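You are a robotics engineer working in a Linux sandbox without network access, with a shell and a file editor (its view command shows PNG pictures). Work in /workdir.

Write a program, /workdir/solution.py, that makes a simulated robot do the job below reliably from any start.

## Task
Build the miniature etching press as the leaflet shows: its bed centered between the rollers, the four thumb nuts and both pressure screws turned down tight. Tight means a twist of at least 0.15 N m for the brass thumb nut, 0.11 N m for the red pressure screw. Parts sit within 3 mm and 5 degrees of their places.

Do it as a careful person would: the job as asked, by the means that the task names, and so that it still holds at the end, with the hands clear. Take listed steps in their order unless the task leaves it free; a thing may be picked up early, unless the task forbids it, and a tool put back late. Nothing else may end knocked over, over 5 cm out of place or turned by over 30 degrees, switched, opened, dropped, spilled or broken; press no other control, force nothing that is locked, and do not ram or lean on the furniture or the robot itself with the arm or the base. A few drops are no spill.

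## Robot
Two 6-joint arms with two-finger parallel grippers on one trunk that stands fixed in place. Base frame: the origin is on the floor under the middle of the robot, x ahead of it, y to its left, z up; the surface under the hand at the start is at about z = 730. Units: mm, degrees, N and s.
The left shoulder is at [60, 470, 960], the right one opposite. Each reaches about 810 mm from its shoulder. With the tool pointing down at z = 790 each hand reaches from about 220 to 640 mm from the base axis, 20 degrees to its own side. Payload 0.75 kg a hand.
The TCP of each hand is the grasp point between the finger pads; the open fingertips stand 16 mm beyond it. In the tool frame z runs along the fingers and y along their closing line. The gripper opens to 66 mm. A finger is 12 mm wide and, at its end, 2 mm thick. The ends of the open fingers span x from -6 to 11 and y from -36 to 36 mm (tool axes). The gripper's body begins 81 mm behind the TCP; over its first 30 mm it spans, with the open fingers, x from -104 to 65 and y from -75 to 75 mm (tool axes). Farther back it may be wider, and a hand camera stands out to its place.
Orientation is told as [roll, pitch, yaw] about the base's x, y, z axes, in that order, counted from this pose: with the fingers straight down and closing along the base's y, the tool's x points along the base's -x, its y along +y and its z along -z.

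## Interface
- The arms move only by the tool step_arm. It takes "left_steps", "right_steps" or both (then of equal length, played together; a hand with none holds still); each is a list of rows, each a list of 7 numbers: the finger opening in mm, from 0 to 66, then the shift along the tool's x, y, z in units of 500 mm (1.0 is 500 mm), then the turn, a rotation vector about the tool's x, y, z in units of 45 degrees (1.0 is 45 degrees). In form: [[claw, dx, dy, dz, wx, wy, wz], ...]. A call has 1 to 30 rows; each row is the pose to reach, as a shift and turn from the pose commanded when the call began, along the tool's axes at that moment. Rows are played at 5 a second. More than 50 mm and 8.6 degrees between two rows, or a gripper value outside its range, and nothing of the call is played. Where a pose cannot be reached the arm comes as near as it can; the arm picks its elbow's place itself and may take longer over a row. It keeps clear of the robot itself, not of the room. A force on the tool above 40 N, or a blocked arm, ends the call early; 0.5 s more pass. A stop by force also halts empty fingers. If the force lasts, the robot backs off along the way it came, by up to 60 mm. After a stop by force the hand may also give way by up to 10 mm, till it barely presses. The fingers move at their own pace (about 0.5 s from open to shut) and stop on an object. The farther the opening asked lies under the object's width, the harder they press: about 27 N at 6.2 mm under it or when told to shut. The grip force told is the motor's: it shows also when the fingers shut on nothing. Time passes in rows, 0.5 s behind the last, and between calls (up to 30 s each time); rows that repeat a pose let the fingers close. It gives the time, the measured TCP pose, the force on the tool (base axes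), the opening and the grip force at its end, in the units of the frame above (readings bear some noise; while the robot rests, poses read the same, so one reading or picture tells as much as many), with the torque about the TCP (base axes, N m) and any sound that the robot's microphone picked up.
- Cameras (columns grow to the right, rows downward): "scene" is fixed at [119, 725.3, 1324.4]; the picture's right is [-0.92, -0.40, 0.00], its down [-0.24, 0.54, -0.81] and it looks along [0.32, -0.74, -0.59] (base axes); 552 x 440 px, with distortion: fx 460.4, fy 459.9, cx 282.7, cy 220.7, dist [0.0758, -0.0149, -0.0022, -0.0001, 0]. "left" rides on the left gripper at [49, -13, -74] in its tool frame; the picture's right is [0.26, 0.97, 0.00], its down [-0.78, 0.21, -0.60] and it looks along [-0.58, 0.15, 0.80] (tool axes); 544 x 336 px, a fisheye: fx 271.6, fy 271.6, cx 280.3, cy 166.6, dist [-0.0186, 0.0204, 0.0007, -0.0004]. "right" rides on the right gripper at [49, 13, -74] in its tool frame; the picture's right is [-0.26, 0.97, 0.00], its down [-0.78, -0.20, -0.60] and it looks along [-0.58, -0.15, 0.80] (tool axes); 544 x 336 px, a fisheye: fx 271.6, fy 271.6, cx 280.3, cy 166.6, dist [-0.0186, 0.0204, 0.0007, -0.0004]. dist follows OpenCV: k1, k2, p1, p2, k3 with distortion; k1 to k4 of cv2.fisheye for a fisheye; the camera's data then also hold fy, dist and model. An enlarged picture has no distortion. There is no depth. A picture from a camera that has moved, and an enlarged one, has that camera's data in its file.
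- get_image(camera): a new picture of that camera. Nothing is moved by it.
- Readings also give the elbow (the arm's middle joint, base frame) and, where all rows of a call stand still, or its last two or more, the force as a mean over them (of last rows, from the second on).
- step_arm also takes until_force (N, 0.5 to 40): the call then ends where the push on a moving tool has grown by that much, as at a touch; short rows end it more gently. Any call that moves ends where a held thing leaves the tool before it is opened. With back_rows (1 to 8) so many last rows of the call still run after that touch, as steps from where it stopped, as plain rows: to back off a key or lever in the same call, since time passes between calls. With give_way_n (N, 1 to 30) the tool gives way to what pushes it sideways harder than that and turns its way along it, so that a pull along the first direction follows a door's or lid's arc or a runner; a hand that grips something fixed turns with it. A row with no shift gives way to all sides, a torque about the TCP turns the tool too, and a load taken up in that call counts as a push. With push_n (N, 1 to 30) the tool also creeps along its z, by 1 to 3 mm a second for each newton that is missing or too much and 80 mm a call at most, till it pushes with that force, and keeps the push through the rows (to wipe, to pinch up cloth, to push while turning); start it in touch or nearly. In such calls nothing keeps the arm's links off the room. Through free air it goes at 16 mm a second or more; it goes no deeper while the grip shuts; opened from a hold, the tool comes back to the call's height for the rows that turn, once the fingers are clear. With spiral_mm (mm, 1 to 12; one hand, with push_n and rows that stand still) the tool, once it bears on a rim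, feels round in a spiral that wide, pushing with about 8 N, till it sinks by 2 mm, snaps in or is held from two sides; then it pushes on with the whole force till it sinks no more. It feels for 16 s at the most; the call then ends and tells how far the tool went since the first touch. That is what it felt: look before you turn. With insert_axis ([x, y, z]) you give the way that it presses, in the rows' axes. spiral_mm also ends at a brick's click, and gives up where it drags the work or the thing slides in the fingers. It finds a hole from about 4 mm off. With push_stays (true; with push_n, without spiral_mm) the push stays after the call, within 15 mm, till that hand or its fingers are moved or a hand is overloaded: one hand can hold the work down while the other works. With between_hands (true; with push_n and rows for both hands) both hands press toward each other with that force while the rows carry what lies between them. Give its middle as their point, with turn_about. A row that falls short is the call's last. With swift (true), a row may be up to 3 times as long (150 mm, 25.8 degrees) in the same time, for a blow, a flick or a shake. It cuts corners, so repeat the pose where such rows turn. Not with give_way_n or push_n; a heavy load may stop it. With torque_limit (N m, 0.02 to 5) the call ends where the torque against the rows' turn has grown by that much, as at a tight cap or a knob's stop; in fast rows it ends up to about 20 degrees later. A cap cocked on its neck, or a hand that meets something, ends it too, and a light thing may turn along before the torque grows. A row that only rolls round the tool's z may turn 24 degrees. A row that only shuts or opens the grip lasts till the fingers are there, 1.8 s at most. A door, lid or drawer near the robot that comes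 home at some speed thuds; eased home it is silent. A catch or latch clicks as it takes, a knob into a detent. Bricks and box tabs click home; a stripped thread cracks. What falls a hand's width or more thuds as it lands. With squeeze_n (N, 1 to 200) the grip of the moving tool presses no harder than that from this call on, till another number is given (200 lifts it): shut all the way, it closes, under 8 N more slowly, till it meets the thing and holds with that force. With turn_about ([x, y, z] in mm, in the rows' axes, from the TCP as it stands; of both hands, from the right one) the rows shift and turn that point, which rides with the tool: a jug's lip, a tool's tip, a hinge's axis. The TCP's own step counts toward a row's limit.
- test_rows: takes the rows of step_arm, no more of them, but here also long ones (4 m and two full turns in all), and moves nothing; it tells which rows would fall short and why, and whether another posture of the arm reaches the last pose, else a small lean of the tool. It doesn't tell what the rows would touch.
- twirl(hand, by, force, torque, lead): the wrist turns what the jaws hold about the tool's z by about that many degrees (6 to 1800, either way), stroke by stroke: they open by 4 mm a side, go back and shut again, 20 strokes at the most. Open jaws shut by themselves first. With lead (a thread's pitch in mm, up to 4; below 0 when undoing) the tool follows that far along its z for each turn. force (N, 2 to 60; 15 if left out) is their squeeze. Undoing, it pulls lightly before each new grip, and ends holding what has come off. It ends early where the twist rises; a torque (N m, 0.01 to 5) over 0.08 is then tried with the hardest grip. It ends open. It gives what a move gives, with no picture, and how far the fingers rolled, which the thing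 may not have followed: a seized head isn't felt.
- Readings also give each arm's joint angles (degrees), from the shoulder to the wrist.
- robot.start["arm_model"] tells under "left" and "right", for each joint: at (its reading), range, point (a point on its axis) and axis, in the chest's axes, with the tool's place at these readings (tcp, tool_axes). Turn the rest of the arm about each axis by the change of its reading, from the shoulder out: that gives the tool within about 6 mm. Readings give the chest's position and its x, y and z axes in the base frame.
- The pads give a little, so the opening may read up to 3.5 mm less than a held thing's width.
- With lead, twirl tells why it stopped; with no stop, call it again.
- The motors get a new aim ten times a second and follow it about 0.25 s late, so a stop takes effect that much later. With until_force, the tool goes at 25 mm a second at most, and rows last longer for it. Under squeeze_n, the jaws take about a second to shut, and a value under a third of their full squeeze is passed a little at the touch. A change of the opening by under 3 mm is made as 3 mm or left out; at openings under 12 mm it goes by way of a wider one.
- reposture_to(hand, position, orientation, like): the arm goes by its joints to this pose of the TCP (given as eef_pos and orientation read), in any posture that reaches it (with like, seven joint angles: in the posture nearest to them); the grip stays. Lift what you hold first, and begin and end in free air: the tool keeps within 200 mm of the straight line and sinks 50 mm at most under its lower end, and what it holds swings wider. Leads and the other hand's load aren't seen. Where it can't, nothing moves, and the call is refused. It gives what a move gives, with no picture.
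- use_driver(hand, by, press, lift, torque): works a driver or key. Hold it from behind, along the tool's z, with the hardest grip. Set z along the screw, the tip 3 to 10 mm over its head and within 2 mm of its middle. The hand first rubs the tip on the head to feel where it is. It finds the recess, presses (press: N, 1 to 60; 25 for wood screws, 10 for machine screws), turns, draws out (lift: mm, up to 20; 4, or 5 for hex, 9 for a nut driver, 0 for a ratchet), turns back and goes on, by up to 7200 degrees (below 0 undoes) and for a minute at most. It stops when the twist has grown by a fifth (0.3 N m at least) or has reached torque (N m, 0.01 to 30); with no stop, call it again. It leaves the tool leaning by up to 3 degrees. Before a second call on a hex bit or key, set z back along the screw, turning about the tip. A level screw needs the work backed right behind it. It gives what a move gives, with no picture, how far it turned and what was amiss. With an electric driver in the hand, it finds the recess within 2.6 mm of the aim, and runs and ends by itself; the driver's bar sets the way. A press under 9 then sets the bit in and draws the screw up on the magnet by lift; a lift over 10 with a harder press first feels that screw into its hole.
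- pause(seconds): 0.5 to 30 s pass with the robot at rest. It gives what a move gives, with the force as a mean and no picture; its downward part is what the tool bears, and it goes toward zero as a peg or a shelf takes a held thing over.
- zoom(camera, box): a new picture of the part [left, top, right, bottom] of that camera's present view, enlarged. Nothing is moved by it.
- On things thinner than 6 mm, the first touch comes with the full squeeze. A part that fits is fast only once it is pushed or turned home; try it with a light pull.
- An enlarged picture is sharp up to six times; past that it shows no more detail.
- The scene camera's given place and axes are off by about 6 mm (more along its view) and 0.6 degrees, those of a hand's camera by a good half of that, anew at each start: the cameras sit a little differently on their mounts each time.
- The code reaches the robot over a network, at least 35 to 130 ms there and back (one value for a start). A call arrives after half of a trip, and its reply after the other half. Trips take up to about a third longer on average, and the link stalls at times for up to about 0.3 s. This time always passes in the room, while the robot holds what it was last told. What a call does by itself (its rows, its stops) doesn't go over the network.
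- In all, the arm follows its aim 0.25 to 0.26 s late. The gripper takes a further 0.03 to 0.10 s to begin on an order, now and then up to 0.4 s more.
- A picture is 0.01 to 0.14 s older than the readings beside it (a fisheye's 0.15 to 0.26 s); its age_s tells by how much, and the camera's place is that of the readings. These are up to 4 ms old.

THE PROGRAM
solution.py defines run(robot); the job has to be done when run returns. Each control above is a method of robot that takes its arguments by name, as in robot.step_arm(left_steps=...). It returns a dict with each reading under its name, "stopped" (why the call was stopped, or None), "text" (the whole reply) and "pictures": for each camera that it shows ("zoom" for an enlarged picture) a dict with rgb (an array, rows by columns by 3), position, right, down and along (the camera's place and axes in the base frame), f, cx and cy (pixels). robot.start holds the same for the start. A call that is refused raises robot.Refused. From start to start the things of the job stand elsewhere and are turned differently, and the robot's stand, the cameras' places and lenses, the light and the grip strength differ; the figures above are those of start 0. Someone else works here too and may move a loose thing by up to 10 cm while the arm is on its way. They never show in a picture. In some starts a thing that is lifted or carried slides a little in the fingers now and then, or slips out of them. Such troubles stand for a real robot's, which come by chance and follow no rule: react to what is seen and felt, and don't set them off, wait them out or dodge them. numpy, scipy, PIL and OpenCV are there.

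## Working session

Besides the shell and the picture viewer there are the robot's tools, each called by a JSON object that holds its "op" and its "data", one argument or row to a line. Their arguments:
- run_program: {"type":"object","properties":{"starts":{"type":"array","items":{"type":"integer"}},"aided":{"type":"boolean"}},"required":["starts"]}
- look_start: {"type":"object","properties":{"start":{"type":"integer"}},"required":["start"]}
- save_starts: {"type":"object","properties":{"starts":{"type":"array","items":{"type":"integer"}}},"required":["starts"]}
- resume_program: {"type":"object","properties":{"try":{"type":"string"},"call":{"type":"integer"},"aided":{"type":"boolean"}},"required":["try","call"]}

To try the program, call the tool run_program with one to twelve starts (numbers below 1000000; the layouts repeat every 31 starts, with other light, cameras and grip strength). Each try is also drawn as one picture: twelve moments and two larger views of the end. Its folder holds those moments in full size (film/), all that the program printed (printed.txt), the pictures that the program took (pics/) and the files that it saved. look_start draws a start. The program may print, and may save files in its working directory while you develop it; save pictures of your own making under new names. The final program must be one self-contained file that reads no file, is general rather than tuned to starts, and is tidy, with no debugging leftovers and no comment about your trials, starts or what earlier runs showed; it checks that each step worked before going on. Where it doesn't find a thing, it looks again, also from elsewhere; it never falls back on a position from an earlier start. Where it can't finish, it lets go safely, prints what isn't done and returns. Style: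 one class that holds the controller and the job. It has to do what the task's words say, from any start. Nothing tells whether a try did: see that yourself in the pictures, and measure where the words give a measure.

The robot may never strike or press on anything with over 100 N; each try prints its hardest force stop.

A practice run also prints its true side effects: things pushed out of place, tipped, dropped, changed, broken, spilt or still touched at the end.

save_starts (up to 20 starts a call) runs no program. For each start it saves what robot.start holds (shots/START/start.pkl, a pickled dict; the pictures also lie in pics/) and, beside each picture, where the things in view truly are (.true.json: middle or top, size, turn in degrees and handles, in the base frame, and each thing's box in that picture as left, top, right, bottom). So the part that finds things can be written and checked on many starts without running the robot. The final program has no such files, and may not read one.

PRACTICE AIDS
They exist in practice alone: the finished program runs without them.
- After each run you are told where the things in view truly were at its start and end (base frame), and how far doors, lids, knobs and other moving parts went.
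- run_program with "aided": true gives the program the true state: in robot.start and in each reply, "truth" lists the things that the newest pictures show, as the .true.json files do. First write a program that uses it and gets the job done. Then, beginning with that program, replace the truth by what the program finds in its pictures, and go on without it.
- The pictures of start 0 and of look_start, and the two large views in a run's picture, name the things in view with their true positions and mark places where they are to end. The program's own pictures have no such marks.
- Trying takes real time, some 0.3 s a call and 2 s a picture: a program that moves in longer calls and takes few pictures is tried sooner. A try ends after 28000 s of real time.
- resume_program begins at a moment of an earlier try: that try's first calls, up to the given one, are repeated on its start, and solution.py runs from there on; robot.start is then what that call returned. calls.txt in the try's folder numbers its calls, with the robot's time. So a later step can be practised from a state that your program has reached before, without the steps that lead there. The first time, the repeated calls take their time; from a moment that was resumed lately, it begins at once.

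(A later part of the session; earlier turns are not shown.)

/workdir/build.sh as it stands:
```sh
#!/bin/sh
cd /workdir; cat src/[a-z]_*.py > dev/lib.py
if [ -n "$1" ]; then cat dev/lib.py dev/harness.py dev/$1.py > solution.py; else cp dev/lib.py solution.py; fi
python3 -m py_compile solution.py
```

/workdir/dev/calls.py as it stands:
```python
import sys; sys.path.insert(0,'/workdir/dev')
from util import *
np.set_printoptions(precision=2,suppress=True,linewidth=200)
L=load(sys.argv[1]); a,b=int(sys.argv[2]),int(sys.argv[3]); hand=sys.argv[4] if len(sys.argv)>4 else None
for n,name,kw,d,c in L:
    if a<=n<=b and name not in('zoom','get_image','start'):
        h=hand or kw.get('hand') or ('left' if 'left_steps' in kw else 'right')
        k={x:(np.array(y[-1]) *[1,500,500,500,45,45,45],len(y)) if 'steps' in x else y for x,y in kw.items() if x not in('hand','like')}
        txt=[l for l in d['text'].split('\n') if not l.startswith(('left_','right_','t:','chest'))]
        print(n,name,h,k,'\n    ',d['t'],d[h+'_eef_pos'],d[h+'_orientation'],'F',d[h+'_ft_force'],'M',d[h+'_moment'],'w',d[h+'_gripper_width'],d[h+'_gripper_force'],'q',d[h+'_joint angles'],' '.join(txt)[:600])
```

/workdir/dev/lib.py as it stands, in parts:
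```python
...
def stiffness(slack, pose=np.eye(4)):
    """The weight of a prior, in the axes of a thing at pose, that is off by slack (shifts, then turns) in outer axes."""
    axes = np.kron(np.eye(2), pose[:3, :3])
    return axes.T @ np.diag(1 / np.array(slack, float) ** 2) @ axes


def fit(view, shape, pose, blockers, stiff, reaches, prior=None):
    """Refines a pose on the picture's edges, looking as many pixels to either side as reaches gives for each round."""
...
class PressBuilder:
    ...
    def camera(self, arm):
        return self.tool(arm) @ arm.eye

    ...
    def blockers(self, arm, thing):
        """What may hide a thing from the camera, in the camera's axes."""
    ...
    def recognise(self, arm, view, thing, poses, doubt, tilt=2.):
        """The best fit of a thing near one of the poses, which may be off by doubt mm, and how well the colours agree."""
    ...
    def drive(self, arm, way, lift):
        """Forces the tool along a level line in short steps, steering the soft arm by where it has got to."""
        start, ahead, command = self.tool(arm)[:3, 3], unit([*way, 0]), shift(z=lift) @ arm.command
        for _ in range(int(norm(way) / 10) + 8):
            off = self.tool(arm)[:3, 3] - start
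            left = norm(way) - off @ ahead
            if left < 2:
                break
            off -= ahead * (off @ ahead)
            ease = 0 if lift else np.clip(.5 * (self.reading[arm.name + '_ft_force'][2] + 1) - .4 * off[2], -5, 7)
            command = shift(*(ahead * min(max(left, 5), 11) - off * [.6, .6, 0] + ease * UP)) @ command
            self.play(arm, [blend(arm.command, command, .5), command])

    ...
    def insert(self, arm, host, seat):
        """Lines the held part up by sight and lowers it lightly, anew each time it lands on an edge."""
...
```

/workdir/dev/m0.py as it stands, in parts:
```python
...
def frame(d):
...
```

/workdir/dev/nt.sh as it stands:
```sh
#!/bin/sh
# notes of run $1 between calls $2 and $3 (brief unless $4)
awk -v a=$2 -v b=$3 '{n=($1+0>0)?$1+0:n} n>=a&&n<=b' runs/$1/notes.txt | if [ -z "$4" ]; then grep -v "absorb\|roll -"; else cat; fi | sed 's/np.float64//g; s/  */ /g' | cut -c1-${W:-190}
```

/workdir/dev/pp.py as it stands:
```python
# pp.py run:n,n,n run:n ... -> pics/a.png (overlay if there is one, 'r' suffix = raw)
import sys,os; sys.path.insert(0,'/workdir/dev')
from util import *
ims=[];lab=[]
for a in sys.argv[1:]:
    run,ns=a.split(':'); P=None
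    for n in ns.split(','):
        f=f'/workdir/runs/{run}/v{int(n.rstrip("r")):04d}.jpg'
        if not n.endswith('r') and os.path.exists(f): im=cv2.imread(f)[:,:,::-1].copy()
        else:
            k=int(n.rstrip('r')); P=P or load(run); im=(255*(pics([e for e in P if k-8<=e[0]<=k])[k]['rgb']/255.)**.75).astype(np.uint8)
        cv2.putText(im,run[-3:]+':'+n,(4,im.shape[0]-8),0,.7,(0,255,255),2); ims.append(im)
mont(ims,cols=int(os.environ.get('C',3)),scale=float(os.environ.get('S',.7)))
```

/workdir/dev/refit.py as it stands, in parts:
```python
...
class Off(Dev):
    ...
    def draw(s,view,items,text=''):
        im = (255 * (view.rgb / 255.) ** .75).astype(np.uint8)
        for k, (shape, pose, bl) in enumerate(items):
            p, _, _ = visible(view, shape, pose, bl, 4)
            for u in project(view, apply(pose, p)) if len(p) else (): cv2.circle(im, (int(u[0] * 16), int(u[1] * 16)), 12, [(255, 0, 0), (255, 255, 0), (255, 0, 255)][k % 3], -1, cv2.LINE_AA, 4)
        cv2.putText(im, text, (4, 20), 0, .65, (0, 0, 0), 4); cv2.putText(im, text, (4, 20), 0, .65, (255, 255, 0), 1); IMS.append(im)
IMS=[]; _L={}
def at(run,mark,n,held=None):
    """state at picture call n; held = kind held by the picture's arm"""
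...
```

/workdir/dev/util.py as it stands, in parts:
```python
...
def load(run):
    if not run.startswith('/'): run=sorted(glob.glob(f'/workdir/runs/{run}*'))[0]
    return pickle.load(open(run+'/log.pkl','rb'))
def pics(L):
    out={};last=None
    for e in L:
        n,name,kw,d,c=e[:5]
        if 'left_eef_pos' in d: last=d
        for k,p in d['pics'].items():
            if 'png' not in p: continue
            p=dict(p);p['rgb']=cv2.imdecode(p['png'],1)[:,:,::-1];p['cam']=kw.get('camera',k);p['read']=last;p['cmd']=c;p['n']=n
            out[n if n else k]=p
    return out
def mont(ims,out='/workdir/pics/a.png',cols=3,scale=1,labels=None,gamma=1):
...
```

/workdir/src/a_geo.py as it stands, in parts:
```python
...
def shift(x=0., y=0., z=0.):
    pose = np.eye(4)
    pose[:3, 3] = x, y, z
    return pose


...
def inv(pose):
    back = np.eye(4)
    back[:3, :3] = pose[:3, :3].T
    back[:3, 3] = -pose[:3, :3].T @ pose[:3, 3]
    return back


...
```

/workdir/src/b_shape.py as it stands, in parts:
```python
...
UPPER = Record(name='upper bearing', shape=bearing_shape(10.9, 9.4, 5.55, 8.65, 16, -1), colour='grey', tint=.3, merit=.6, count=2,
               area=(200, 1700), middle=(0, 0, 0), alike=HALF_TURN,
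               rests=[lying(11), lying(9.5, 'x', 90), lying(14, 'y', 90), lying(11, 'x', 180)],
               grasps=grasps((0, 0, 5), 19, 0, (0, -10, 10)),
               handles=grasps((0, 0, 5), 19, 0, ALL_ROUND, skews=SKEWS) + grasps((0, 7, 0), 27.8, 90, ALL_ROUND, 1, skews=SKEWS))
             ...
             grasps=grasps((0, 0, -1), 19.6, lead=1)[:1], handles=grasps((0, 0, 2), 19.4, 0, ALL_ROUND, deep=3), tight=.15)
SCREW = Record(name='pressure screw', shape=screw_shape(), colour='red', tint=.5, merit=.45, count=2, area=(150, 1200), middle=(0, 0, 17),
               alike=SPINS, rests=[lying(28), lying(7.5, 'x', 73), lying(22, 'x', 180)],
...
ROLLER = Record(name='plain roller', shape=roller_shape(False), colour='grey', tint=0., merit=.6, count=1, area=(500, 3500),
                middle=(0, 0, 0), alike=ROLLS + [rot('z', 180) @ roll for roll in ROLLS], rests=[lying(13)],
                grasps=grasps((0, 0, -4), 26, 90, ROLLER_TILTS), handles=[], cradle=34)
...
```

```bash
cd /workdir; ls shots/1/pics; python3 -c "
import json,glob
f=sorted(glob.glob('shots/1/pics/*scene*.true.json'))[0]; d=json.load(open(f)); print(type(d)); 
for t in (d if isinstance(d,list) else d.get('things',d))[:6]: print(t)
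"; ls runs/039_start1/pics | head; grep -l truth runs/*/solution.py | head; W=170 dev/nt.sh 039_start1 560 720
```

```text
000_left.json
000_left.png
000_left.true.json
000_right.json
000_right.png
000_right.true.json
000_scene.json
000_scene.png
000_scene.true.json
<class 'dict'>
{'name': 'handwheel roller', 'centre': [582.0, -178.0, 755.0], 'size': [128.0, 44.0, 44.0], 'yaw': -82.0, 'tilt': 9, 'foot_top_z': [730.0, 780.0], 'box': [342, 297, 392, 364]}
{'name': 'miniature press bed', 'centre': [537.0, 205.0, 734.0], 'size': [58.0, 190.0, 8.0], 'yaw': -84.0, 'tilt': 0, 'foot_top_z': [730.0, 738.0], 'box': [247, 196, 333, 225]}
{'name': 'plain steel roller', 'centre': [648.0, -158.0, 755.0], 'size': [108.0, 26.0, 26.0], 'yaw': -82.0, 'tilt': 9, 'foot_top_z': [740.0, 770.0], 'box': [377, 288, 414, 336]}
{'name': 'brass lower bearing', 'centre': [529.0, 379.0, 739.0], 'size': [19.0, 28.0, 18.0], 'yaw': -123.0, 'tilt': 0, 'foot_top_z': [730.0, 748.0], 'box': [268, 165, 281, 176]}
{'name': 'black upper bearing', 'centre': [406.0, 282.0, 741.0], 'size': [19.0, 28.0, 22.0], 'yaw': -50.0, 'tilt': 0, 'foot_top_z': [730.0, 752.0], 'box': [222, 188, 237, 202]}
{'name': 'press bridge', 'centre': [560.0, 136.0, 736.0], 'size': [16.0, 84.0, 13.0], 'yaw': -88.0, 'tilt': 0, 'foot_top_z': [730.0, 743.0], 'box': [288, 220, 326, 232]}
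000_left.json
000_left.png
000_right.json
000_right.png
000_scene.json
000_scene.png
004_zoom.json
004_zoom.png
009_left.json
009_left.png
runs/035_start5/solution.py
runs/036_start5/solution.py
runs/038_start13/solution.py
runs/038_start14/solution.py
runs/038_start19/solution.py
runs/038_start2/solution.py
runs/038_start3/solution.py
runs/038_start4/solution.py
runs/038_start7/solution.py
runs/038_start9/solution.py
560 id upper bea s0.66 n485 b0.23 i0.91 t0.65 w1.00 [436.89 458.35 744. ]
564 id bridge s0.90 n341 b0.00 i0.99 t0.89 w1.00 [546.43 137.46 735. ]
568 id thumb nut s0.08 n151 b0.03 i0.00 t0.00 w0.99 [257.95 349.59 737. ]
572 id upper bea s0.86 n258 b0.02 i1.00 t0.83 w1.00 [436.52 464.39 741. ]
576 id thumb nut s0.73 n62 b0.00 i0.92 t1.00 w0.98 [ 505.19 -148.76 737. ]
588 id thumb nut s0.81 n79 b0.00 i0.97 t1.00 w0.75 [ 503.67 -125.82 737. ]
591 -- take left upper bearing [440.1 459.12 741. ] cost 0.0 tilt 0 t 818.2
596 see upper bearing s0.80 n269 t0.86 b0.09 [-1.28 -5.1 -2.54 -0.39 0.04 0.59]
598 hop err [0.07 0.95 1.09] [-0.43 -0.3 0.16] droop [-0.16 0.12 0.73 0.05 0.02 -0.35]
599 see upper bearing s0.72 n664 t0.85 b0.10 [ 0.37 -0.77 1.83 -0.97 1.64 0.26]
600 sink 9.3 short -2.3 moved [ 0.22 -0.36 -11.57] F [-4.4, -0.8, 2.1]
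602 rise 40 [ 1. 0.32 42.08]
603 held upper bea s0.79 n553 change [ 0.98 -0.01 2.1 0.66 0.64 0.3 ] pos [ 4.8 0.01 16.49] w 18.5
603 -- aside upper bearing
607 held upper bea s0.78 n554 change [ 0.05 0.05 0.77 -0.18 0.85 -0.18] pos [ 4.86 -0.03 15.72] w 18.5
608 hop err [1.12 0.77 0.01] [ 0.01 -0.6 0.14] droop [-0.09 0.36 0.57 -0.15 -0.12 -0.12]
609 sink 10.0 short 5.0 moved [ 1.07 -0.63 -4.92] F [-6.8, 2.0, 13.9]
611 rise 40 [ 3.12 0.72 40.06]
612 see upper bearing s0.79 n426 t0.86 b0.12 [-0.09 -0.44 0.83 -0.12 0.21 -0.28]
612 put at [440. 400. 741.]
612 -- take left upper bearing [441.68 400.6 741. ] cost 0.0 tilt 0 t 847.6
616 see upper bearing s0.87 n378 t0.86 b0.07 [ 1.01 0.62 2.31 -1.82 0.17 -0. ]
618 hop err [1.49 0.27 0.6 ] [ 0.24 -0.6 -0.03] droop [-0.15 0.31 0.49 0.2 -0.05 -0.27]
619 see upper bearing s0.81 n667 t0.69 b0.23 [-0.68 -0.74 0.72 0.49 0.37 0.09]
620 sink 9.8 short -0.7 moved [ 0.21 -0.48 -10.51] F [-1.8, 0.1, 3.6]
622 rise 40 [ 0.19 0.32 40.27]
623 held upper bea s0.79 n532 change [-0.76 0.09 0.05 0.19 0.63 0.01] pos [ 4.41 -0.09 19.81] w 18.2
623 -- insert left upper bearing [ 0. 42. 67.6] t 860.3
627 held upper bea s0.78 n529 change [-0. 0.06 -0.06 0.03 -0.3 -0.52] pos [ 4.41 -0.15 19.86] w 18.2
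628 see frame s0.90 n148 t0.86 b0.00 [ 3.57 -1.45 -0.29 -0.3 -0.15 0.17]
629 hop err [ 3.99 -1.96 0.8 ] [ 0.45 -0.26 0.14] droop [-0.27 0.8 -0.42 -0.02 0.5 -0.4 ]
630 held upper bea s0.79 n532 change [-0.04 -0.09 -0.07 -0.08 0.29 0.57] pos [ 4.37 -0.06 19.93] w 18.2
631 see frame s0.86 n155 t0.68 b0.00 [ 0.97 -0.19 -0.13 0.08 -0.03 0.43]
632 hop err [-0.83 0.47 -1. ] [ 0.2 -0.13 0.07] droop [-0.24 0.68 -0.09 -0.04 0.17 -0.4 ]
634 sink 6.0 short -1.0 moved [ 0.8 -0.7 -6.95] F [2.0, -1.8, 3.1]
636 sink 11.7 short 10.7 moved [ 0.64 -0.34 -1.03] F [1.4, 0.9, 12.2]
637 rise 14 [ 0.22 0.27 13.5 ]
638 hop err [-1.4 0.34 1.21] [ 0.01 0.05 -0.26] droop [-0.19 0.54 0.04 -0.01 0.19 -0.23]
639 held upper bea s0.76 n528 change [ 0.47 0. 0.57 0.07 -3.28 -0.19] pos [ 4.84 -0.06 19.36] w 18.2
640 see frame s0.85 n195 t0.74 b0.00 [ 0. -0.04 -0.19 0.01 0.02 -0.17]
641 hop err [-0.38 -0.27 -1.34] [0.07 0.09 0.09] droop [-0.19 0.59 0.08 0.05 0.08 -0.29]
643 sink 5.7 short 4.1 moved [-0.36 -1.13 -1.52] F [1.0, -2.6, 11.6]
644 rise 6 [0.35 0.08 5.04]
645 hop err [ 0.25 -0.03 -0.02] [-0.13 0.19 0.07] droop [-0.22 0.67 -0.07 0.11 0.24 -0.38]
647 sink 7.0 short -1.7 moved [-0.17 0.42 -8.67] F [-0.6, 1.1, 1.2]
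649 sink 11.6 short 9.7 moved [ 1.13 0.37 -1.93] F [1.7, -1.8, 12.2]
650 rise 15 [-0.88 0.32 15.93]
651 hop err [0.17 1.24 1.18] [ 0.06 0.08 -0.02] droop [-0.28 0.52 0.09 0.17 0.23 -0.46]
652 held upper bea s0.77 n522 change [ 0.45 0.1 0.81 0. -3.94 -0.75] pos [ 5.24 -0.16 18.52] w 18.2
653 see frame s0.85 n179 t0.70 b0.00 [ 0.7 0.23 -0.32 0.15 -0.15 0.24]
654 hop err [-0.55 -0.36 -0.56] [-0.1 -0.05 -0.36] droop [-0.23 0.58 0.05 0.12 0.25 -0.2 ]
656 sink 6.4 short -1.3 moved [ 0.65 0.46 -7.72] F [1.0, -0.1, 1.9]
658 sink 11.9 short 9.3 moved [ 0.43 -0.46 -2.55] F [0.7, -0.3, 14.0]
659 rise 15 [-1.42 0.33 14.64]
660 hop err [-0.78 0.37 0.98] [0.24 0.18 0.14] droop [-0.25 0.42 0.22 0.26 0.15 -0.36]
661 sink 8.0 short -0.1 moved [ 1.03 -0.51 -8.13] F [1.8, 0.1, 2.1]
663 sink 11.5 short 9.5 moved [ 0.05 0.02 -2.02] F [0.6, 1.3, 12.2]
664 rise 15 [-0.71 0.4 14.63]
665 hop err [-0.67 0.34 -1.8 ] [ 0.03 0.07 -0.05] droop [-0.24 0.44 0.38 0.3 -0.02 -0.32]
666 held upper bea s0.79 n522 change [ 0.01 -0.01 0.02 0.01 -0.03 0. ] pos [ 5.24 -0.14 18.5 ] w 18.2
667 see frame s0.84 n185 t0.66 b0.00 [ 0.58 0.16 -0.42 0.1 -0.09 0.08]
668 hop err [-0.82 -1.15 1.64] [0.02 0.03 0.16] droop [-0.17 0.43 0.22 0.32 0.15 -0.37]
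669 hop err [-0.48 0.8 0.55] [ 0.02 -0.05 0.19] droop [-0.16 0.31 0.38 0.3 0.09 -0.43]
670 sink 7.5 short -1.1 moved [ 0.32 -0.41 -8.66] F [0.2, -0.6, 2.9]
672 sink 11.7 short 9.9 moved [ 0.16 -0.36 -1.71] F [0.0, -1.0, 14.0]
673 rise 15 [-1.2 0.78 13.45]
674 hop err [ 1.47 0.2 -1.79] [-0.01 0.05 -0.01] droop [-0.25 0.44 0.34 0.32 0.02 -0.51]
675 held upper bea s0.80 n522 change [-0.01 -0. -0. 0.01 0.14 0.11] pos [ 5.23 -0.14 18.5 ] w 18.2
676 see frame s0.83 n192 t0.65 b0.00 [ 0.04 0.21 -0.22 -0.08 0.03 -0.08]
677 hop err [ 0.33 -0.45 -0.29] [-0.01 -0.11 -0.08] droop [-0.24 0.49 0.27 0.26 0.01 -0.44]
679 sink 6.7 short -0.5 moved [-0.34 0.51 -7.16] F [0.4, -0.6, 1.8]
681 sink 12.2 short 9.9 moved [ 0.26 -0.07 -2.31] F [0.8, 0.1, 13.7]
682 rise 15 [-0.91 0.05 15.53]
683 hop err [-0.45 0.96 -0.03] [0.11 0.11 0.13] droop [-0.27 0.37 0.48 0.34 -0.12 -0.56]
684 sink 7.0 short 0.3 moved [ 0.33 -0.86 -6.65] F [0.8, -1.2, 1.7]
686 sink 12.6 short 10.0 moved [ 0.23 -0.21 -2.63] F [1.8, -2.3, 13.1]
687 rise 15 [-0.59 -0.24 13.13]
688 hop err [-0.26 0.36 0.49] [0.11 0. 0.13] droop [-0.27 0.28 0.6 0.36 -0.19 -0.63]
689 held upper bea s0.78 n522 change [ 0.08 0.03 0.2 -0.03 0.12 0.09] pos [ 5.29 -0.17 18.29] w 18.2
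690 see frame s0.84 n191 t0.67 b0.00 [-0.2 -0.33 0.21 0.04 -0.1 0.08]
692 sink 7.5 short -0.8 moved [ 0.51 -0.58 -8.37] F [1.5, -1.2, 2.7]
694 sink 11.2 short 10.1 moved [ 0.57 -0.16 -1.1 ] F [-0.5, 1.6, 12.0]
695 rise 14 [-0.76 0.09 13.83]
696 hop err [-0.24 -0.5 -0.06] [-0.04 -0.09 -0.02] droop [-0.23 0.32 0.54 0.3 -0.16 -0.56]
698 sink 6.9 short 3.8 moved [ 0.27 -0.07 -3.11] F [1.0, 0.4, 10.7]
699 rise 6 [-0.3 -0.02 6.24]
700 hop err [ 0.27 -0.5 -1.05] [-0.26 -0.09 -0.22] droop [-0.19 0.48 0.36 0.2 -0.03 -0.37]
702 sink 5.9 short 3.2 moved [ 0.86 -0.29 -2.7 ] F [2.0, -2.6, 11.4]
703 rise 7 [-0.96 -0.24 6.94]
704 hop err [-0.36 -0.37 0.19] [ 0.04 0.11 -0.22] droop [-0.18 0.49 0.32 0.27 0. -0.28]
705 held upper bea s0.77 n528 change [ 0.41 -0.15 0.33 -1.28 -3.4 -0.08] pos [ 5.66 -0.01 17.91] w 18.2
706 see frame s0.84 n186 t0.66 b0.00 [ 0.09 0.28 -0.18 0.14 -0.07 0.08]
707 hop err [ 1.22 -0.59 1.16] [ 0.01 -0.06 0.22] droop [-0.22 0.53 0.13 0.26 0.13 -0.45]
708 hop err [-0.3 -1.59 0.76] [ 0.06 -0.09 -0.28] droop [-0.16 0.59 -0.05 0.22 0.22 -0.25]
708 !!!! FAILED RuntimeError("the upper bearing doesn't go in") t 992.7 ['lay', 'insert', 'insert']
709 rise 64 [-2.62 -0.01 63.6 ]
710 -- aside upper bearing
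713 held upper bea s0.78 n528 change [ 0.03 -0.01 0.08 0.09 0.07 0.27] pos [ 5.67 -0. 17.83] w 18.2
714 hop err [ 0.43 1.84 -0.36] [-0.19 -0.34 -0.05] droop [-0.18 0.5 0.49 -0.45 0.08 0.28]
716 sink 9.6 short 2.3 moved [ 0.93 -1.68 -7.35] F [-9.0, -0.2, 12.9]
718 rise 40 [ 0.3 0.47 41.84]
719 see upper bearing s0.84 n483 t0.89 b0.03 [ 0.46 0.85 0.1 -1.06 0.12 0.69]
719 put at [440. 440. 741.]
719 -- take left upper bearing [440.97 439.1 741. ] cost 0.0 tilt 0 t 1009.8
```

```bash
cd /workdir; for r in 037_start5 037_start16 037_start0 037_start1 039_start0 039_start1 039_start17 039_start3 039_start4 039_start9; do echo == $r; grep -h "seated.*plain roller\|inserted" runs/$r/notes.txt | grep -B1 "plain roller" | grep -v "^--" | cut -c1-120; grep "seated.*upper" runs/$r/notes.txt | grep -v see_ | cut -c1-120; done
```

```text
== 037_start5
492 inserted [ 0.74  2.13  0.62 -0.24 -0.03 -0.49]
496 see_seated True plain roller [ 1.21  0.34 63.72] tilt 0.2
seated plain roller 1.3455048121964635 0.6333588576359461 [ 1.21  0.34 -0.49  0.    0.   -0.63]
seated upper bearing 0.45649547397959045 0.5806303394559473 [-0.09  0.13 -0.43 -0.55  0.2   0.  ]
seated upper bearing 1.1136506900839729 0.9999258153763281 [-0.26  0.16  1.07 -0.24  0.81  0.54]
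== 037_start16
388 inserted [ 0.5  -0.31  0.29  0.73 -0.   -0.23]
392 see_seated True plain roller [-2.44  0.41 64.8 ] tilt 1.0
seated plain roller 2.5457779633757274 1.0816813215756425 [ 2.44 -0.41  0.6   1.01 -0.   -0.38]
397 see_seated True plain roller [-2.85  0.05 65.68] tilt 0.7
seated plain roller 3.216746772081032 0.8063816849962614 [ 2.85 -0.05  1.48  0.66  0.   -0.46]
401 see_seated True plain roller [-2.32  0.05 63.52] tilt 0.2
seated plain roller 2.4217737078709827 0.4005659808059002 [ 2.32 -0.05 -0.68  0.17  0.   -0.36]
405 see_seated True plain roller [-2.64  0.68 64.52] tilt 0.1
seated plain roller 2.7480223876961563 0.0975730795016576 [ 2.64 -0.68  0.32  0.07  0.   -0.06]
406 see_seated True plain roller [-2.7   0.69 64.65] tilt 0.4
414 see_seated True plain roller [-2.41  0.91 66.06] tilt 1.4
418 see_seated True plain roller [-2.61  0.89 65.49] tilt 1.4
421 see_seated True plain roller [-2.56  0.72 65.19] tilt 1.0
443 inserted [ 0.7  -0.5   0.81 -0.41  0.01 -0.14]
447 see_seated True plain roller [ 0.43 -0.97 64.19] tilt 1.1
seated plain roller 1.0659565445732297 1.0254431054645436 [ 0.43 -0.97 -0.01  0.96  0.   -0.35]
seated upper bearing 0.865942415341982 0.9555046968598723 [ 0.74  0.23 -0.38  0.61 -0.69  0.26]
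seated upper bearing 0.4053193485970879 0.998997645323217 [-0.23  0.1  -0.32  0.85 -0.17  0.49]
== 037_start0
== 037_start1
408 inserted [-0.05  0.95  0.45 -0.07 -0.   -0.22]
412 see_seated True plain roller [-2.7   0.58 64.64] tilt 0.3
seated plain roller 2.795131405340151 0.35924482958314574 [ 2.7  -0.58  0.44 -0.34  0.   -0.13]
417 see_seated True plain roller [-2.93  1.11 64.91] tilt 0.1
seated plain roller 3.2167993045761683 0.12884982613286072 [ 2.94 -1.11  0.71  0.11 -0.   -0.07]
421 see_seated True plain roller [-2.41  0.65 63.21] tilt 0.2
seated plain roller 2.6902999844543305 0.2126201577736919 [ 2.41 -0.65 -0.99  0.17 -0.   -0.13]
425 see_seated True plain roller [-2.96  1.43 65.08] tilt 0.1
seated plain roller 3.403784798556641 0.03848834965562401 [ 2.96 -1.43  0.87 -0.03  0.    0.03]
426 see_seated True plain roller [-2.59  1.25 63.98] tilt 0.7
434 see_seated True plain roller [-2.63  1.09 64.46] tilt 0.3
438 see_seated True plain roller [-2.68  1.19 64.49] tilt 0.9
441 see_seated True plain roller [-2.82  1.43 64.76] tilt 1.1
471 inserted [ 0.08 -1.32  0.83 -0.34 -0.01 -0.33]
475 see_seated True plain roller [ 0.21 -1.03 63.24] tilt 0.4
seated plain roller 1.4261974079444186 0.8479563162963488 [ 0.21 -1.03 -0.96 -0.4   0.   -0.75]
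seated upper bearing 1.806558698264785 0.5700652794794157 [ 0.32 -0.29 -1.75 -0.06 -0.39  0.41]
== 039_start0
406 inserted [-0.82 -0.43  0.76 -0.16 -0.01  0.04]
410 see_seated True plain roller [-3.04 -0.83 63.78] tilt 0.3
410 seated True plain roller [-3.04 -0.83 -0.42] 0.3
457 seated False upper bearing [ 1.   -0.71  3.45] 3.0
== 039_start1
448 inserted [ 0.63  0.44  1.29 -0.16 -0.01 -0.02]
452 see_seated True plain roller [-1.92 -0.18 63.68] tilt 0.6
452 seated True plain roller [-1.92 -0.18 -0.52] 0.5
486 seated True upper bearing [ 0.19 -0.22  0.34] 0.7
791 seated True upper bearing [-0.66  0.18  0.38] 0.6
== 039_start17
449 inserted [ 0.11 -0.1  -0.08 -0.04 -0.01 -0.31]
453 see_seated True plain roller [-1.24 -0.38 63.45] tilt 0.7
453 seated True plain roller [-1.24 -0.38 -0.75] 0.7
490 seated True upper bearing [ 0.57 -0.35  0.3 ] 0.8
546 seated True upper bearing [ 0.11  0.06 -0.51] 0.7
== 039_start3
384 inserted [ 0.19  0.03  1.3  -0.05  0.    0.15]
388 see_seated True plain roller [-2.68 -0.48 64.41] tilt 0.3
388 seated True plain roller [-2.68 -0.48  0.21] 0.3
618 seated False upper bearing [ 2.94 -1.56 -0.24] 1.8
== 039_start4
413 inserted [ 0.21 -0.65  1.32  0.01  0.   -0.07]
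417 see_seated True plain roller [ 0.65 -1.24 64.61] tilt 1.2
417 seated True plain roller [ 0.65 -1.24  0.41] 1.2
453 seated True upper bearing [ 0.31 -0.14 -0.05] 0.4
484 seated True upper bearing [-0.31  0.2   0.31] 0.8
== 039_start9
437 inserted [ 0.79 -0.12  0.84 -0.11 -0.01 -0.  ]
441 see_seated True plain roller [ 0.94 -0.92 63.16] tilt 0.7
441 seated True plain roller [ 0.94 -0.92 -1.04] 0.6
472 seated True upper bearing [ 0.62 -0.17 -0.6 ] 0.3
526 seated True upper bearing [-0.19 -0.38 -0.34] 0.6
```

```bash
cd /workdir; W=170 dev/nt.sh 039_start1 440 490; C=3 S=.8 python3 dev/pp.py 039_start1:451r,452r,485r,486r,640r,791r
```

```text
440 hop err [ 1.68 -0.31 -0.12] [-0.13 -0.03 -0.03] droop [ 0.1 0.75 0.19 0.02 0.17 -0.01]
441 held plain rol s0.92 n149 change [ 0.03 0.01 0.01 0.57 0. -0.03] pos [ 1.87 -0.04 11.48] w 25.3
442 see frame s0.82 n286 t0.86 b0.00 [ 0.02 -0.02 0.08 -0.11 -0.08 0.05]
444 hop err [-0.64 0.64 -0.85] [ 0.15 -0.03 0.13] droop [ 0.17 0.78 0.22 -0.04 0.06 0.16]
445 sink 2.9 short 0.5 moved [ 0.32 0.41 -2.4 ] F [0.9, 1.2, 0.9]
446 rise 6 [-0.69 0.01 3.32]
447 hop err [0.33 0.27 0.09] [-0.16 0.16 0.01] droop [ 0.15 0.88 0.01 -0.01 0.27 0.13]
448 sink 3.9 short 0.3 moved [ 0.33 0.21 -3.61] F [-0.5, 1.1, 1.3]
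448 inserted [ 0.63 0.44 1.29 -0.16 -0.01 -0.02]
450 rise 40 [ 0.5 0.46 40.89]
451 see frame s0.81 n296 t0.88 b0.00 [-1.2 0.16 0.78 -0.09 0.26 0.09]
452 NOT SEEN plain roller s0.43 n162 t0.39 b0.06 [-0.39 -0.32 0.03 -0.06 0. 0.19]
452 see plain roller s0.86 n161 t0.45 b0.00 [-1.91 -0.18 -0.53 0.54 -0. -0.02]
452 see_seated True plain roller [-1.92 -0.18 63.68] tilt 0.6
452 seated True plain roller [-1.92 -0.18 -0.52] 0.5
452 ==== MARK lay plain roller t 636.4
452 -- take left upper bearing [406.75 284.53 741. ] cost 1.2 tilt 10 t 636.4
458 see upper bearing s0.84 n199 t0.96 b0.00 [-8.36 -3.74 -1.47 0.09 0.13 0.78]
460 hop err [ 1.61 1.03 -1.56] [ 0.27 -0.24 -0.21] droop [-0.17 0.67 0.35 -0.05 0.05 0.04]
461 see upper bearing s0.77 n530 t0.83 b0.13 [ 2.62 0.3 3.83 1.22 -0.12 0.4 ]
463 sink 5.5 short -1.0 moved [ 0.29 -0.35 -6.49] F [-1.4, 0.7, 2.4]
465 rise 40 [ 1.26 0.96 40.49]
466 held upper bea s0.85 n451 change [-0.28 0.04 1.19 -0.08 1.33 -0.01] pos [ 2.75 0.04 18.59] w 18.2
466 -- insert left upper bearing [ 0. -42. 67.6] t 653.3
470 held upper bea s0.84 n446 change [ 0.03 -0.07 0.12 0.13 -0.15 -0.13] pos [ 2.74 -0.03 18.46] w 18.2
471 see frame s0.88 n180 t0.81 b0.00 [-4.12 0.14 -1.59 0.41 0.46 -0.85]
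472 hop err [ 2.24 -1.56 -1.92] [-0.54 0.06 0.29] droop [-0.19 0.75 0.2 0.12 -0.11 -0.48]
473 held upper bea s0.82 n451 change [-0.01 -0.02 -0.01 -0.12 0.2 0.04] pos [ 2.75 -0.05 18.48] w 18.2
474 see frame s0.87 n244 t0.71 b0.00 [ 0.64 -0.14 0.05 0.03 0.35 0.11]
475 hop err [0.93 0.74 0.48] [ 0.22 -0.11 0.02] droop [-0.26 0.82 0.02 0.15 0.12 -0.58]
476 hop err [-0.28 -0.13 1.28] [ 0.22 -0.1 -0.09] droop [-0.24 0.92 -0.32 0.17 0.47 -0.55]
477 held upper bea s0.81 n450 change [-0.02 0.02 0.01 0.14 0.05 -0.03] pos [ 2.77 -0.02 18.47] w 18.2
478 see frame s0.86 n243 t0.71 b0.00 [ 0.09 0.28 0.21 0.07 0.13 -0. ]
479 sink 8.3 short -1.0 moved [ 0.31 0.52 -9.31] F [2.1, -3.3, 2.2]
482 sink 10.9 short -0.0 moved [ 0.65 -0.95 -10.87] F [2.2, -2.6, 3.9]
482 inserted [ 0.45 -0.68 6.97 0.32 0.04 -0. ]
484 rise 40 [-0.72 0.57 39.79]
485 see frame s0.89 n299 t0.79 b0.00 [-0.23 -0.12 0.58 0.01 -0.22 0.05]
486 see upper bearing s0.78 n376 t0.73 b0.01 [-0.07 0.21 0.38 0.18 0.25 0.52]
486 see upper bearing s0.79 n375 t0.75 b0.00 [-0.19 0.22 0.34 0.22 -0.55 0.43]
486 see_seated True upper bearing [ 0.19 -42.22 67.94] tilt 0.6
486 seated True upper bearing [ 0.19 -0.22 0.34] 0.7
486 ==== MARK lay upper bearing t 678.6
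486 -- take left upper bearing [738.98 253.45 741. ] cost 18.2 tilt 50 t 678.6
490 see upper bearing s0.78 n342 t0.66 b0.18 [-6.5 -1.48 5.08 0.45 0.56 0.32]
```

View /workdir/pics/a.png

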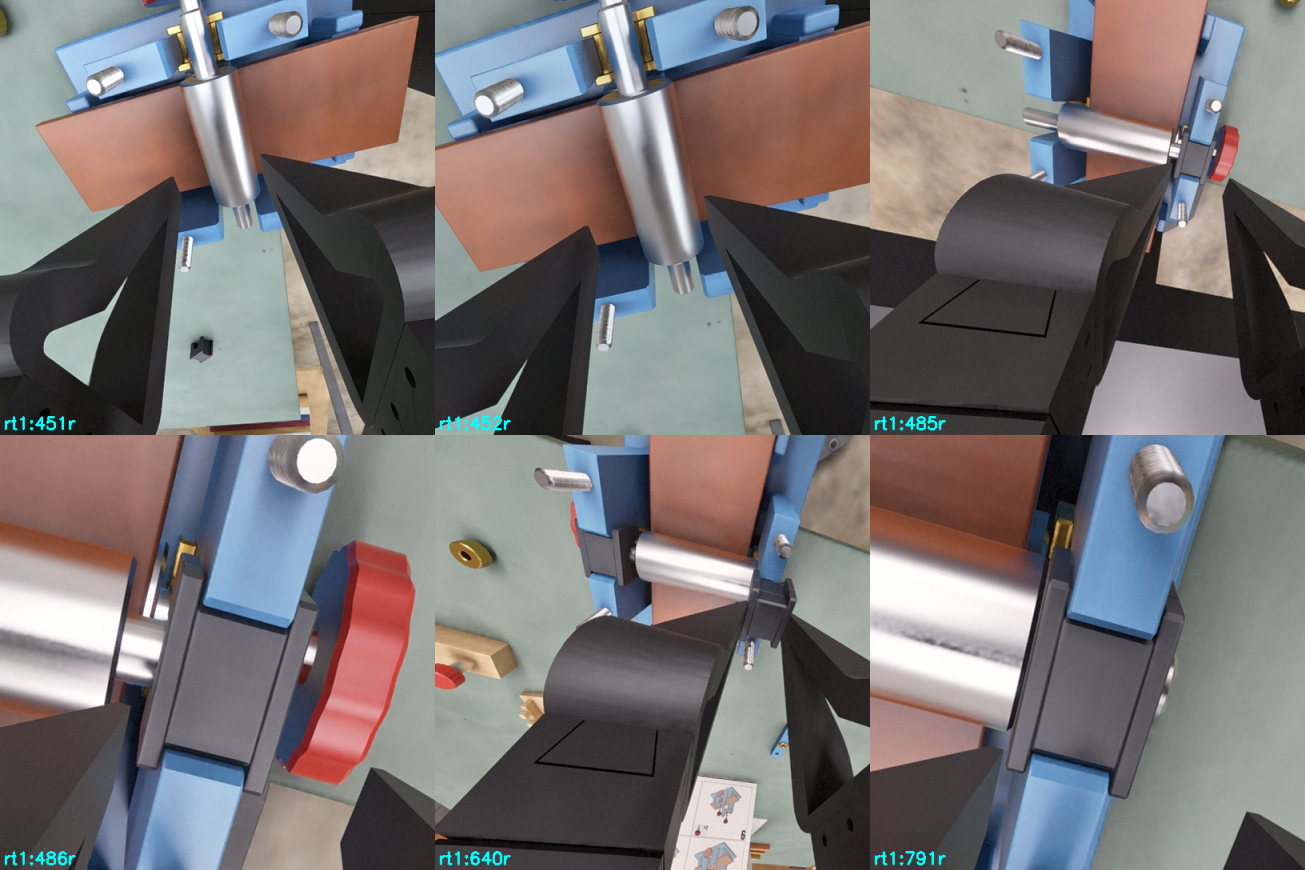

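```bash
cd /workdir; ./build.sh full; cat > dev/r1.py <<'E'
exec(open('/workdir/dev/refit.py').read())
def roller_y(run,mark,ns,held):
    for n,h in zip(ns,held):
        s,arm,view=at(run,mark,n,h)
        s.note=lambda *a:None
        fr=s.recognise(arm,view,s.frame,[s.frame.pose],10)
        if not fr.score: print(n,'no frame'); continue
        r=[t for t in s.things if t.kind is ROLLER][0]
        F=s.camera(arm)@fr.pose; r.pose=F@shift(r.seat[0,3],0,64.2)
        best=None
        for dx in (-2,0,2):
          for dy in (-1.5,0,1.5):
            f=fit(view,r.shape,inv(s.camera(arm))@shift(dx,dy)@r.pose,s.blockers(arm,r),stiffness((4,4,.3,.3,2,2),r.pose),(5,3,2,2,2),inv(s.camera(arm))@r.pose)
            if best is None or f.score>best.score: best=f
        s.draw(view,[(r.shape,best.pose,s.blockers(arm,r))],'%d'%n)
        print(run,n,arm.name,'frame %.2f'%fr.score,'roller %.2f n%d'%(best.score,len(best.points)),(inv(fr.pose)@best.pose)[:3,3], 'sd',np.sqrt(np.linalg.inv(best.information).diagonal()[:3]))
import sys
if __name__=='__main__':
    roller_y('039_start1',452,[451,471,474,478,485,628,631,640],[None,UPPER,UPPER,UPPER,None,UPPER,UPPER,UPPER])
    mont(IMS,cols=4,scale=.6)
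E
python3 dev/r1.py
```

```text
039_start1 451 right frame 0.83 roller 0.87 n115 [-2.08  0.39 64.16] sd [0.1  0.16 0.27]
039_start1 471 left frame 0.89 roller 0.79 n60 [-1.66  0.47 64.2 ] sd [0.26 0.33 0.29]
039_start1 474 left frame 0.87 roller 0.89 n64 [-1.67  0.27 64.17] sd [0.18 0.24 0.28]
039_start1 478 left frame 0.86 roller 0.79 n77 [-1.71  0.36 64.19] sd [0.18 0.26 0.28]
039_start1 485 left frame 0.86 roller 0.64 n99 [-1.38  0.23 64.21] sd [0.17 0.37 0.29]
039_start1 628 left frame 0.84 roller 0.59 n77 [-2.18 -0.08 64.2 ] sd [0.24 0.49 0.3 ]
039_start1 631 left frame 0.82 roller 0.60 n91 [-1.74 -1.88 64.2 ] sd [0.18 0.42 0.29]
039_start1 640 left frame 0.82 roller 0.58 n83 [-1.49 -0.08 64.2 ] sd [0.18 0.41 0.29]
```

```bash
cd /workdir; sed -i 's/for dx in (-2,0,2):/for dx in (-3,-1.5,0,1.5,3):/; s/for dy in (-1.5,0,1.5):/for dy in (-3,-1.5,0,1.5,3):/' dev/r1.py; python3 dev/r1.py; python3 dev/calls.py 039_start1 478 484 left | cut -c1-330
```

```text
039_start1 451 right frame 0.83 roller 0.87 n115 [-2.08  0.39 64.16] sd [0.1  0.16 0.27]
039_start1 471 left frame 0.89 roller 0.79 n60 [-1.66  0.47 64.2 ] sd [0.26 0.33 0.29]
039_start1 474 left frame 0.87 roller 0.89 n64 [-1.67  0.27 64.17] sd [0.18 0.24 0.28]
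039_start1 478 left frame 0.86 roller 0.79 n77 [-1.71  0.36 64.19] sd [0.18 0.26 0.28]
039_start1 485 left frame 0.86 roller 0.64 n99 [-1.38  0.23 64.21] sd [0.17 0.37 0.29]
039_start1 628 left frame 0.84 roller 0.63 n76 [-2.72  3.53 64.21] sd [0.23 0.43 0.3 ]
039_start1 631 left frame 0.82 roller 0.63 n84 [-1.62  0.16 64.21] sd [0.16 0.5  0.29]
039_start1 640 left frame 0.82 roller 0.58 n83 [-1.47 -0.11 64.2 ] sd [0.17 0.45 0.29]
479 step_arm left {'left_steps': (array([ 0.  , -0.87, -0.35,  8.21,  0.  ,  0.  ,  0.  ]), 3)} 
     672.2 [306.6, -56.4, 834.1] [1.4, 5.7, -175.4] F [2.1, -3.3, 2.2] M [0.09, 0.03, -0.04] w 18.2 32.2 q [66.6, 53.3, 0.0, 48.0, -5.1, 75.6, -107.8] left joints allow a turn about the tool's z of: [60.0, -280.0]
480 step_arm left {'left_steps': (array([ 0.  , -0.22,  2.49,  0.08,  0.  ,  0.  ,  0.  ]), 1)} 
     673.0 [306.6, -56.5, 831.4] [1.0, 5.6, -175.4] F [-5.0, 14.0, 0.0] M [-0.12, -0.04, -0.07] w 18.2 33.2 q [66.6, 53.9, 0.0, 47.4, -5.1, 76.0, -107.7] left joints allow a turn about the tool's z of: [60.0, -280.0]
481 step_arm left {'left_steps': (array([ 0.  , -1.14, -0.46, 10.79,  0.  ,  0.  ,  0.  ]), 4)} 
     674.4 [307.0, -57.3, 824.1] [1.0, 5.5, -175.3] F [-1.0, 4.0, 2.3] M [0.14, 0.03, -0.07] w 18.2 33.1 q [66.6, 54.6, 0.0, 47.3, -5.1, 75.4, -107.6] left joints allow a turn about the tool's z of: [60.0, -280.0]
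482 step_arm left {'left_steps': (array([ 0.  , -0.31, -0.13,  2.98,  0.  ,  0.  ,  0.  ]), 2)} 
     675.4 [307.3, -57.4, 820.6] [1.0, 5.5, -175.3] F [2.2, -2.6, 3.9] M [0.2, 0.1, 0.02] w 18.2 32.8 q [66.6, 54.9, 0.0, 47.5, -5.2, 74.9, -107.6] left joints allow a turn about the tool's z of: [60.0, -280.0]
483 step_arm left {'left_steps': (array([27.2,  0. ,  0. ,  0. ,  0. ,  0. ,  0. ]), 1)} 
     676.4 [303.7, -58.6, 814.6] [1.3, 5.6, -175.3] F [-2.6, 7.3, -1.7] M [-0.17, -0.14, -0.15] w 26.6 0.1 q [66.9, 54.9, 0.0, 48.7, -5.1, 73.4, -107.2] left joints allow a turn about the tool's z of: [60.0, -280.0]
484 step_arm left {'left_steps': (array([ 27.2 ,   6.65,   6.03, -55.67,  -2.07,   0.57,   0.31]), 8)} 
     678.6 [303.9, -58.1, 854.2] [1.5, 5.7, -174.9] F [0.6, -0.5, -4.8] M [-0.08, -0.08, 0.01] w 27.2 0.0 q [66.9, 52.2, 0.0, 46.3, -5.1, 78.3, -107.2] left joints allow a turn about the tool's z of: [60.0, -280.0]
```

```bash
cd /workdir; cat > dev/r2.py <<'E'
import sys,glob; sys.path.insert(0,'/workdir/dev')
from util import *
np.set_printoptions(precision=1,suppress=True,linewidth=200)
import re
for run in sys.argv[1:]:
    L=load(run); notes=open(f'/workdir/runs/{run}/notes.txt').read()
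    D={e[0]:e for e in L}
    for m in re.finditer(r'(\d+) -- insert (\w+) ([a-z ]+) \[(?:(?!-- insert).)*?\n(\d+) inserted (\[.*?\])',notes,re.S):
        h,k,n=m.group(2),m.group(3),int(m.group(4))
        if k in('thumb nut','pressure screw'): continue
        a,b=D[n][3],D[n+1][3]
        print(run,n,h,k[:9].ljust(9),'moved at opening',np.subtract(b[h+'_eef_pos'],a[h+'_eef_pos']),'F',a[h+'_ft_force'],b[h+'_ft_force'],m.group(5)[:22])
E
python3 dev/r2.py 039_start0 039_start1 039_start17 039_start3 039_start4 039_start9
```

```text
039_start0 205 right lower bea moved at opening [-0.6 -0.3 -4.2] F [-1.2, -2.5, 7.8] [0.0, 1.9, 2.7] [ 1.52  0.01  1.2   0.
039_start0 261 left lower bea moved at opening [-0.1  0.2 -0.5] F [1.8, -0.9, 3.0] [1.3, -2.1, 1.9] [ 1.57  0.17 -0.02 -0.
039_start0 296 right handwheel moved at opening [ 0.8  0.6 -0.5] F [-0.3, 1.3, 2.7] [0.4, 2.2, 2.4] [0.2  0.19 0.59 0.17 0
039_start0 376 left bed       moved at opening [-0.6 -0.3 -1.1] F [2.1, -1.6, 1.5] [1.9, -4.1, 2.4] [ 0.76 -0.04  0.47 -0.
039_start0 406 right plain rol moved at opening [ 0.1  1.  -0.1] F [-3.0, -5.2, 1.4] [-0.2, -0.6, 1.5] [-0.82 -0.43  0.76 -0.
039_start0 439 left upper bea moved at opening [-0.3 -1.9 -0.9] F [0.7, 2.5, 3.2] [2.0, -4.6, 2.8] [ 0.63 -0.72  7.66  0.
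039_start1 221 left lower bea moved at opening [-0.3 -0.6 -0.9] F [-0.7, 4.0, 5.6] [1.0, -0.2, 5.6] [ 1.74  0.05  0.39 -0.
039_start1 260 left lower bea moved at opening [-3.4 -0.8 -4.1] F [-0.1, 1.0, 7.4] [0.7, -0.7, 2.7] [ 1.4  -0.08  0.68 -0.
039_start1 322 right handwheel moved at opening [0.1 0.1 0. ] F [-1.2, 0.3, 2.8] [0.7, 1.8, -0.6] [ 0.34 -0.27  1.78  0.
039_start1 407 left bed       moved at opening [ 0.   0.8 -1.5] F [-0.4, 1.1, 4.1] [-0.7, 3.1, 2.7] [ 0.52  0.45 -0.18 -0.
039_start1 448 right plain rol moved at opening [-0.1  0.   0. ] F [-0.5, 1.1, 1.3] [0.3, -2.3, 0.8] [ 0.63  0.44  1.29 -0.
039_start1 482 left upper bea moved at opening [-3.6 -1.2 -6. ] F [2.2, -2.6, 3.9] [-2.6, 7.3, -1.7] [ 0.45 -0.68  6.97  0.
039_start1 787 left upper bea moved at opening [-0.6  1.1 -2. ] F [2.5, -3.5, 2.2] [3.3, -5.0, 4.9] [ 0.13  0.35  7.67 -0.
039_start1 830 left bridge    moved at opening [-0.3  0.  -1.1] F [0.9, -2.3, 2.7] [0.8, -3.7, 1.6] [-0.38  0.1  -0.02 -0.
039_start1 889 left bridge    moved at opening [ 0.   0.2 -1.2] F [1.1, -1.5, 4.7] [1.0, -0.7, 3.8] [ 0.36  0.08  0.43 -0.
039_start17 249 left lower bea moved at opening [-0.7  1.3 -5.5] F [5.6, -8.4, 9.4] [-2.7, 7.1, 2.6] [ 0.82 -0.15  1.26 -0.
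039_start17 319 left lower bea moved at opening [-0.5  0.3 -0.9] F [-0.2, 1.7, 3.6] [1.5, -2.7, 2.2] [ 0.91  1.07 -0.    0.
039_start17 353 right handwheel moved at opening [ 1.3  1.1 -1.2] F [-4.4, -5.7, 6.2] [-1.0, -1.6, 2.9] [ 0.07 -0.86  0.54  0.
039_start17 416 left bed       moved at opening [-0.1 -1.4  0. ] F [0.7, -0.5, 2.5] [0.0, -3.2, 2.2] [-0.05  0.52 -0.4   0.
039_start17 449 right plain rol moved at opening [0.3 1.2 0.3] F [-1.1, -0.9, 0.4] [0.6, 3.0, 1.7] [ 0.11 -0.1  -0.08 -0.
039_start17 486 left upper bea moved at opening [ 0.3 -1.6 -0.9] F [-0.4, 0.7, 4.7] [4.7, -11.6, 8.2] [ 0.37 -0.47  8.22  0.
039_start17 542 right upper bea moved at opening [0.  0.2 0. ] F [-1.3, 1.7, 2.7] [-0.7, 0.0, 1.5] [ 0.42  0.96  7.08 -0.
039_start17 581 left bridge    moved at opening [ 0.1 -0.2 -0.4] F [0.1, 2.9, 3.5] [0.8, 1.6, 2.3] [-0.2  -0.72  0.34 -0.
039_start17 616 left bridge    moved at opening [ 0.1 -0.7 -0.8] F [1.4, -2.5, 4.9] [1.6, -1.7, 2.2] [ 0.3   0.14  0.33  0.
039_start3 224 left lower bea moved at opening [ 0.4 -0.6  0.5] F [2.4, -1.7, 2.6] [1.9, -3.6, -0.4] [ 2.41  0.28  0.19 -0.
039_start3 267 left lower bea moved at opening [-0.2  0.2  0. ] F [1.2, -0.5, 3.5] [-1.1, 1.0, -0.4] [ 1.73  0.49 -0.21 -0.
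039_start3 302 right handwheel moved at opening [ 1.1  0.5 -0.8] F [-1.7, -1.2, 4.3] [0.1, 0.3, 3.6] [ 0.13 -0.02  0.61  0.
039_start3 354 right bed       moved at opening [-0.1  0.   0. ] F [0.4, 0.4, 2.9] [0.6, 0.4, 0.4] [ 0.33  0.32 -0.2   0.
039_start3 384 right plain rol moved at opening [ 0.7 -0.2 -0.2] F [0.4, 2.4, 1.7] [0.7, 3.1, 1.6] [ 0.19  0.03  1.3  -0.
039_start3 600 left upper bea moved at opening [ 0.6 -1.1  0.9] F [1.8, -1.0, 3.3] [-0.2, -3.7, 0.1] [ 0.44 -1.01  7.93  0.
039_start4 269 left lower bea moved at opening [ 0.4 -1.2  0.7] F [1.2, -2.3, 3.7] [4.4, -6.9, 0.7] [ 0.22  0.53  0.26  0.
039_start4 304 left lower bea moved at opening [-0.2  0.4  0. ] F [0.4, 0.4, 6.0] [-1.4, 2.3, 0.7] [-0.37 -0.21  1.19 -0.
039_start4 345 right handwheel moved at opening [ 0.7 -0.3 -1.7] F [2.1, 2.0, 6.6] [-1.3, -2.0, 2.1] [-0.21  1.32  0.48  1.
039_start4 379 left bed       moved at opening [-0.2 -0.9  0. ] F [-1.2, -0.7, 13.0] [2.4, -5.6, -0.1] [ 1.12 -0.37  1.58  0.
039_start4 413 right plain rol moved at opening [ 0.6 -0.4 -0.1] F [0.3, -0.5, 1.8] [-2.0, -1.9, 2.2] [ 0.21 -0.65  1.32  0.
039_start4 449 left upper bea moved at opening [ 0.  -0.6 -0.4] F [1.0, 1.3, 3.9] [2.8, -10.0, 0.1] [-0.06 -0.32  6.98  0.
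039_start4 480 left upper bea moved at opening [0. 0. 0.] F [0.5, -3.1, 3.5] [-2.1, 2.7, 0.1] [-0.41  0.17  7.54 -0.
039_start4 511 left bridge    moved at opening [-0.3 -0.2 -0.1] F [0.4, -1.9, 5.7] [-0.8, 0.3, -0.6] [-0.45 -1.09  0.86 -0.
039_start4 568 left bridge    moved at opening [0.  0.2 0. ] F [0.8, 1.0, 5.6] [-2.0, 4.3, -0.3] [-0.17 -0.29  0.81 -0.
039_start9 236 right lower bea moved at opening [ 1.1 -0.4 -0.7] F [-1.3, 0.6, 3.6] [-0.2, 0.9, 2.1] [ 2.12 -0.56  0.09  0.
039_start9 276 left lower bea moved at opening [-0.6  0.7 -0.5] F [1.9, -1.7, 2.7] [-0.3, 0.7, 2.5] [ 1.89  0.38 -0.18  0.
039_start9 318 right handwheel moved at opening [-0.3 -0.9 -2.2] F [-0.1, 1.6, 2.9] [-2.2, -4.1, 1.9] [ 1.03 -0.15  0.74  0.
039_start9 401 left bed       moved at opening [ 0.2 -1.2 -0.1] F [-1.3, 1.9, 2.2] [0.4, -0.8, 2.7] [-0.19 -0.21  0.12  0.
039_start9 437 right plain rol moved at opening [0.4 1.2 0.1] F [0.9, 1.3, 0.2] [0.8, 3.4, 1.6] [ 0.79 -0.12  0.84 -0.
039_start9 468 left upper bea moved at opening [-0.7  0.1 -0.8] F [1.7, -2.0, 2.6] [-5.1, 14.1, 1.8] [ 0.41 -0.76  7.55  0.
039_start9 522 left upper bea moved at opening [-1.9  0.9 -2.8] F [1.1, -3.6, 3.5] [-1.0, 1.1, 3.4] [ 0.73  0.7   8.2  -0.
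039_start9 550 left bridge    moved at opening [ 0.9  0.6 -2.2] F [-0.8, 4.6, 0.9] [5.2, -7.2, 1.7] [-0.54  0.16  0.56  0.
```

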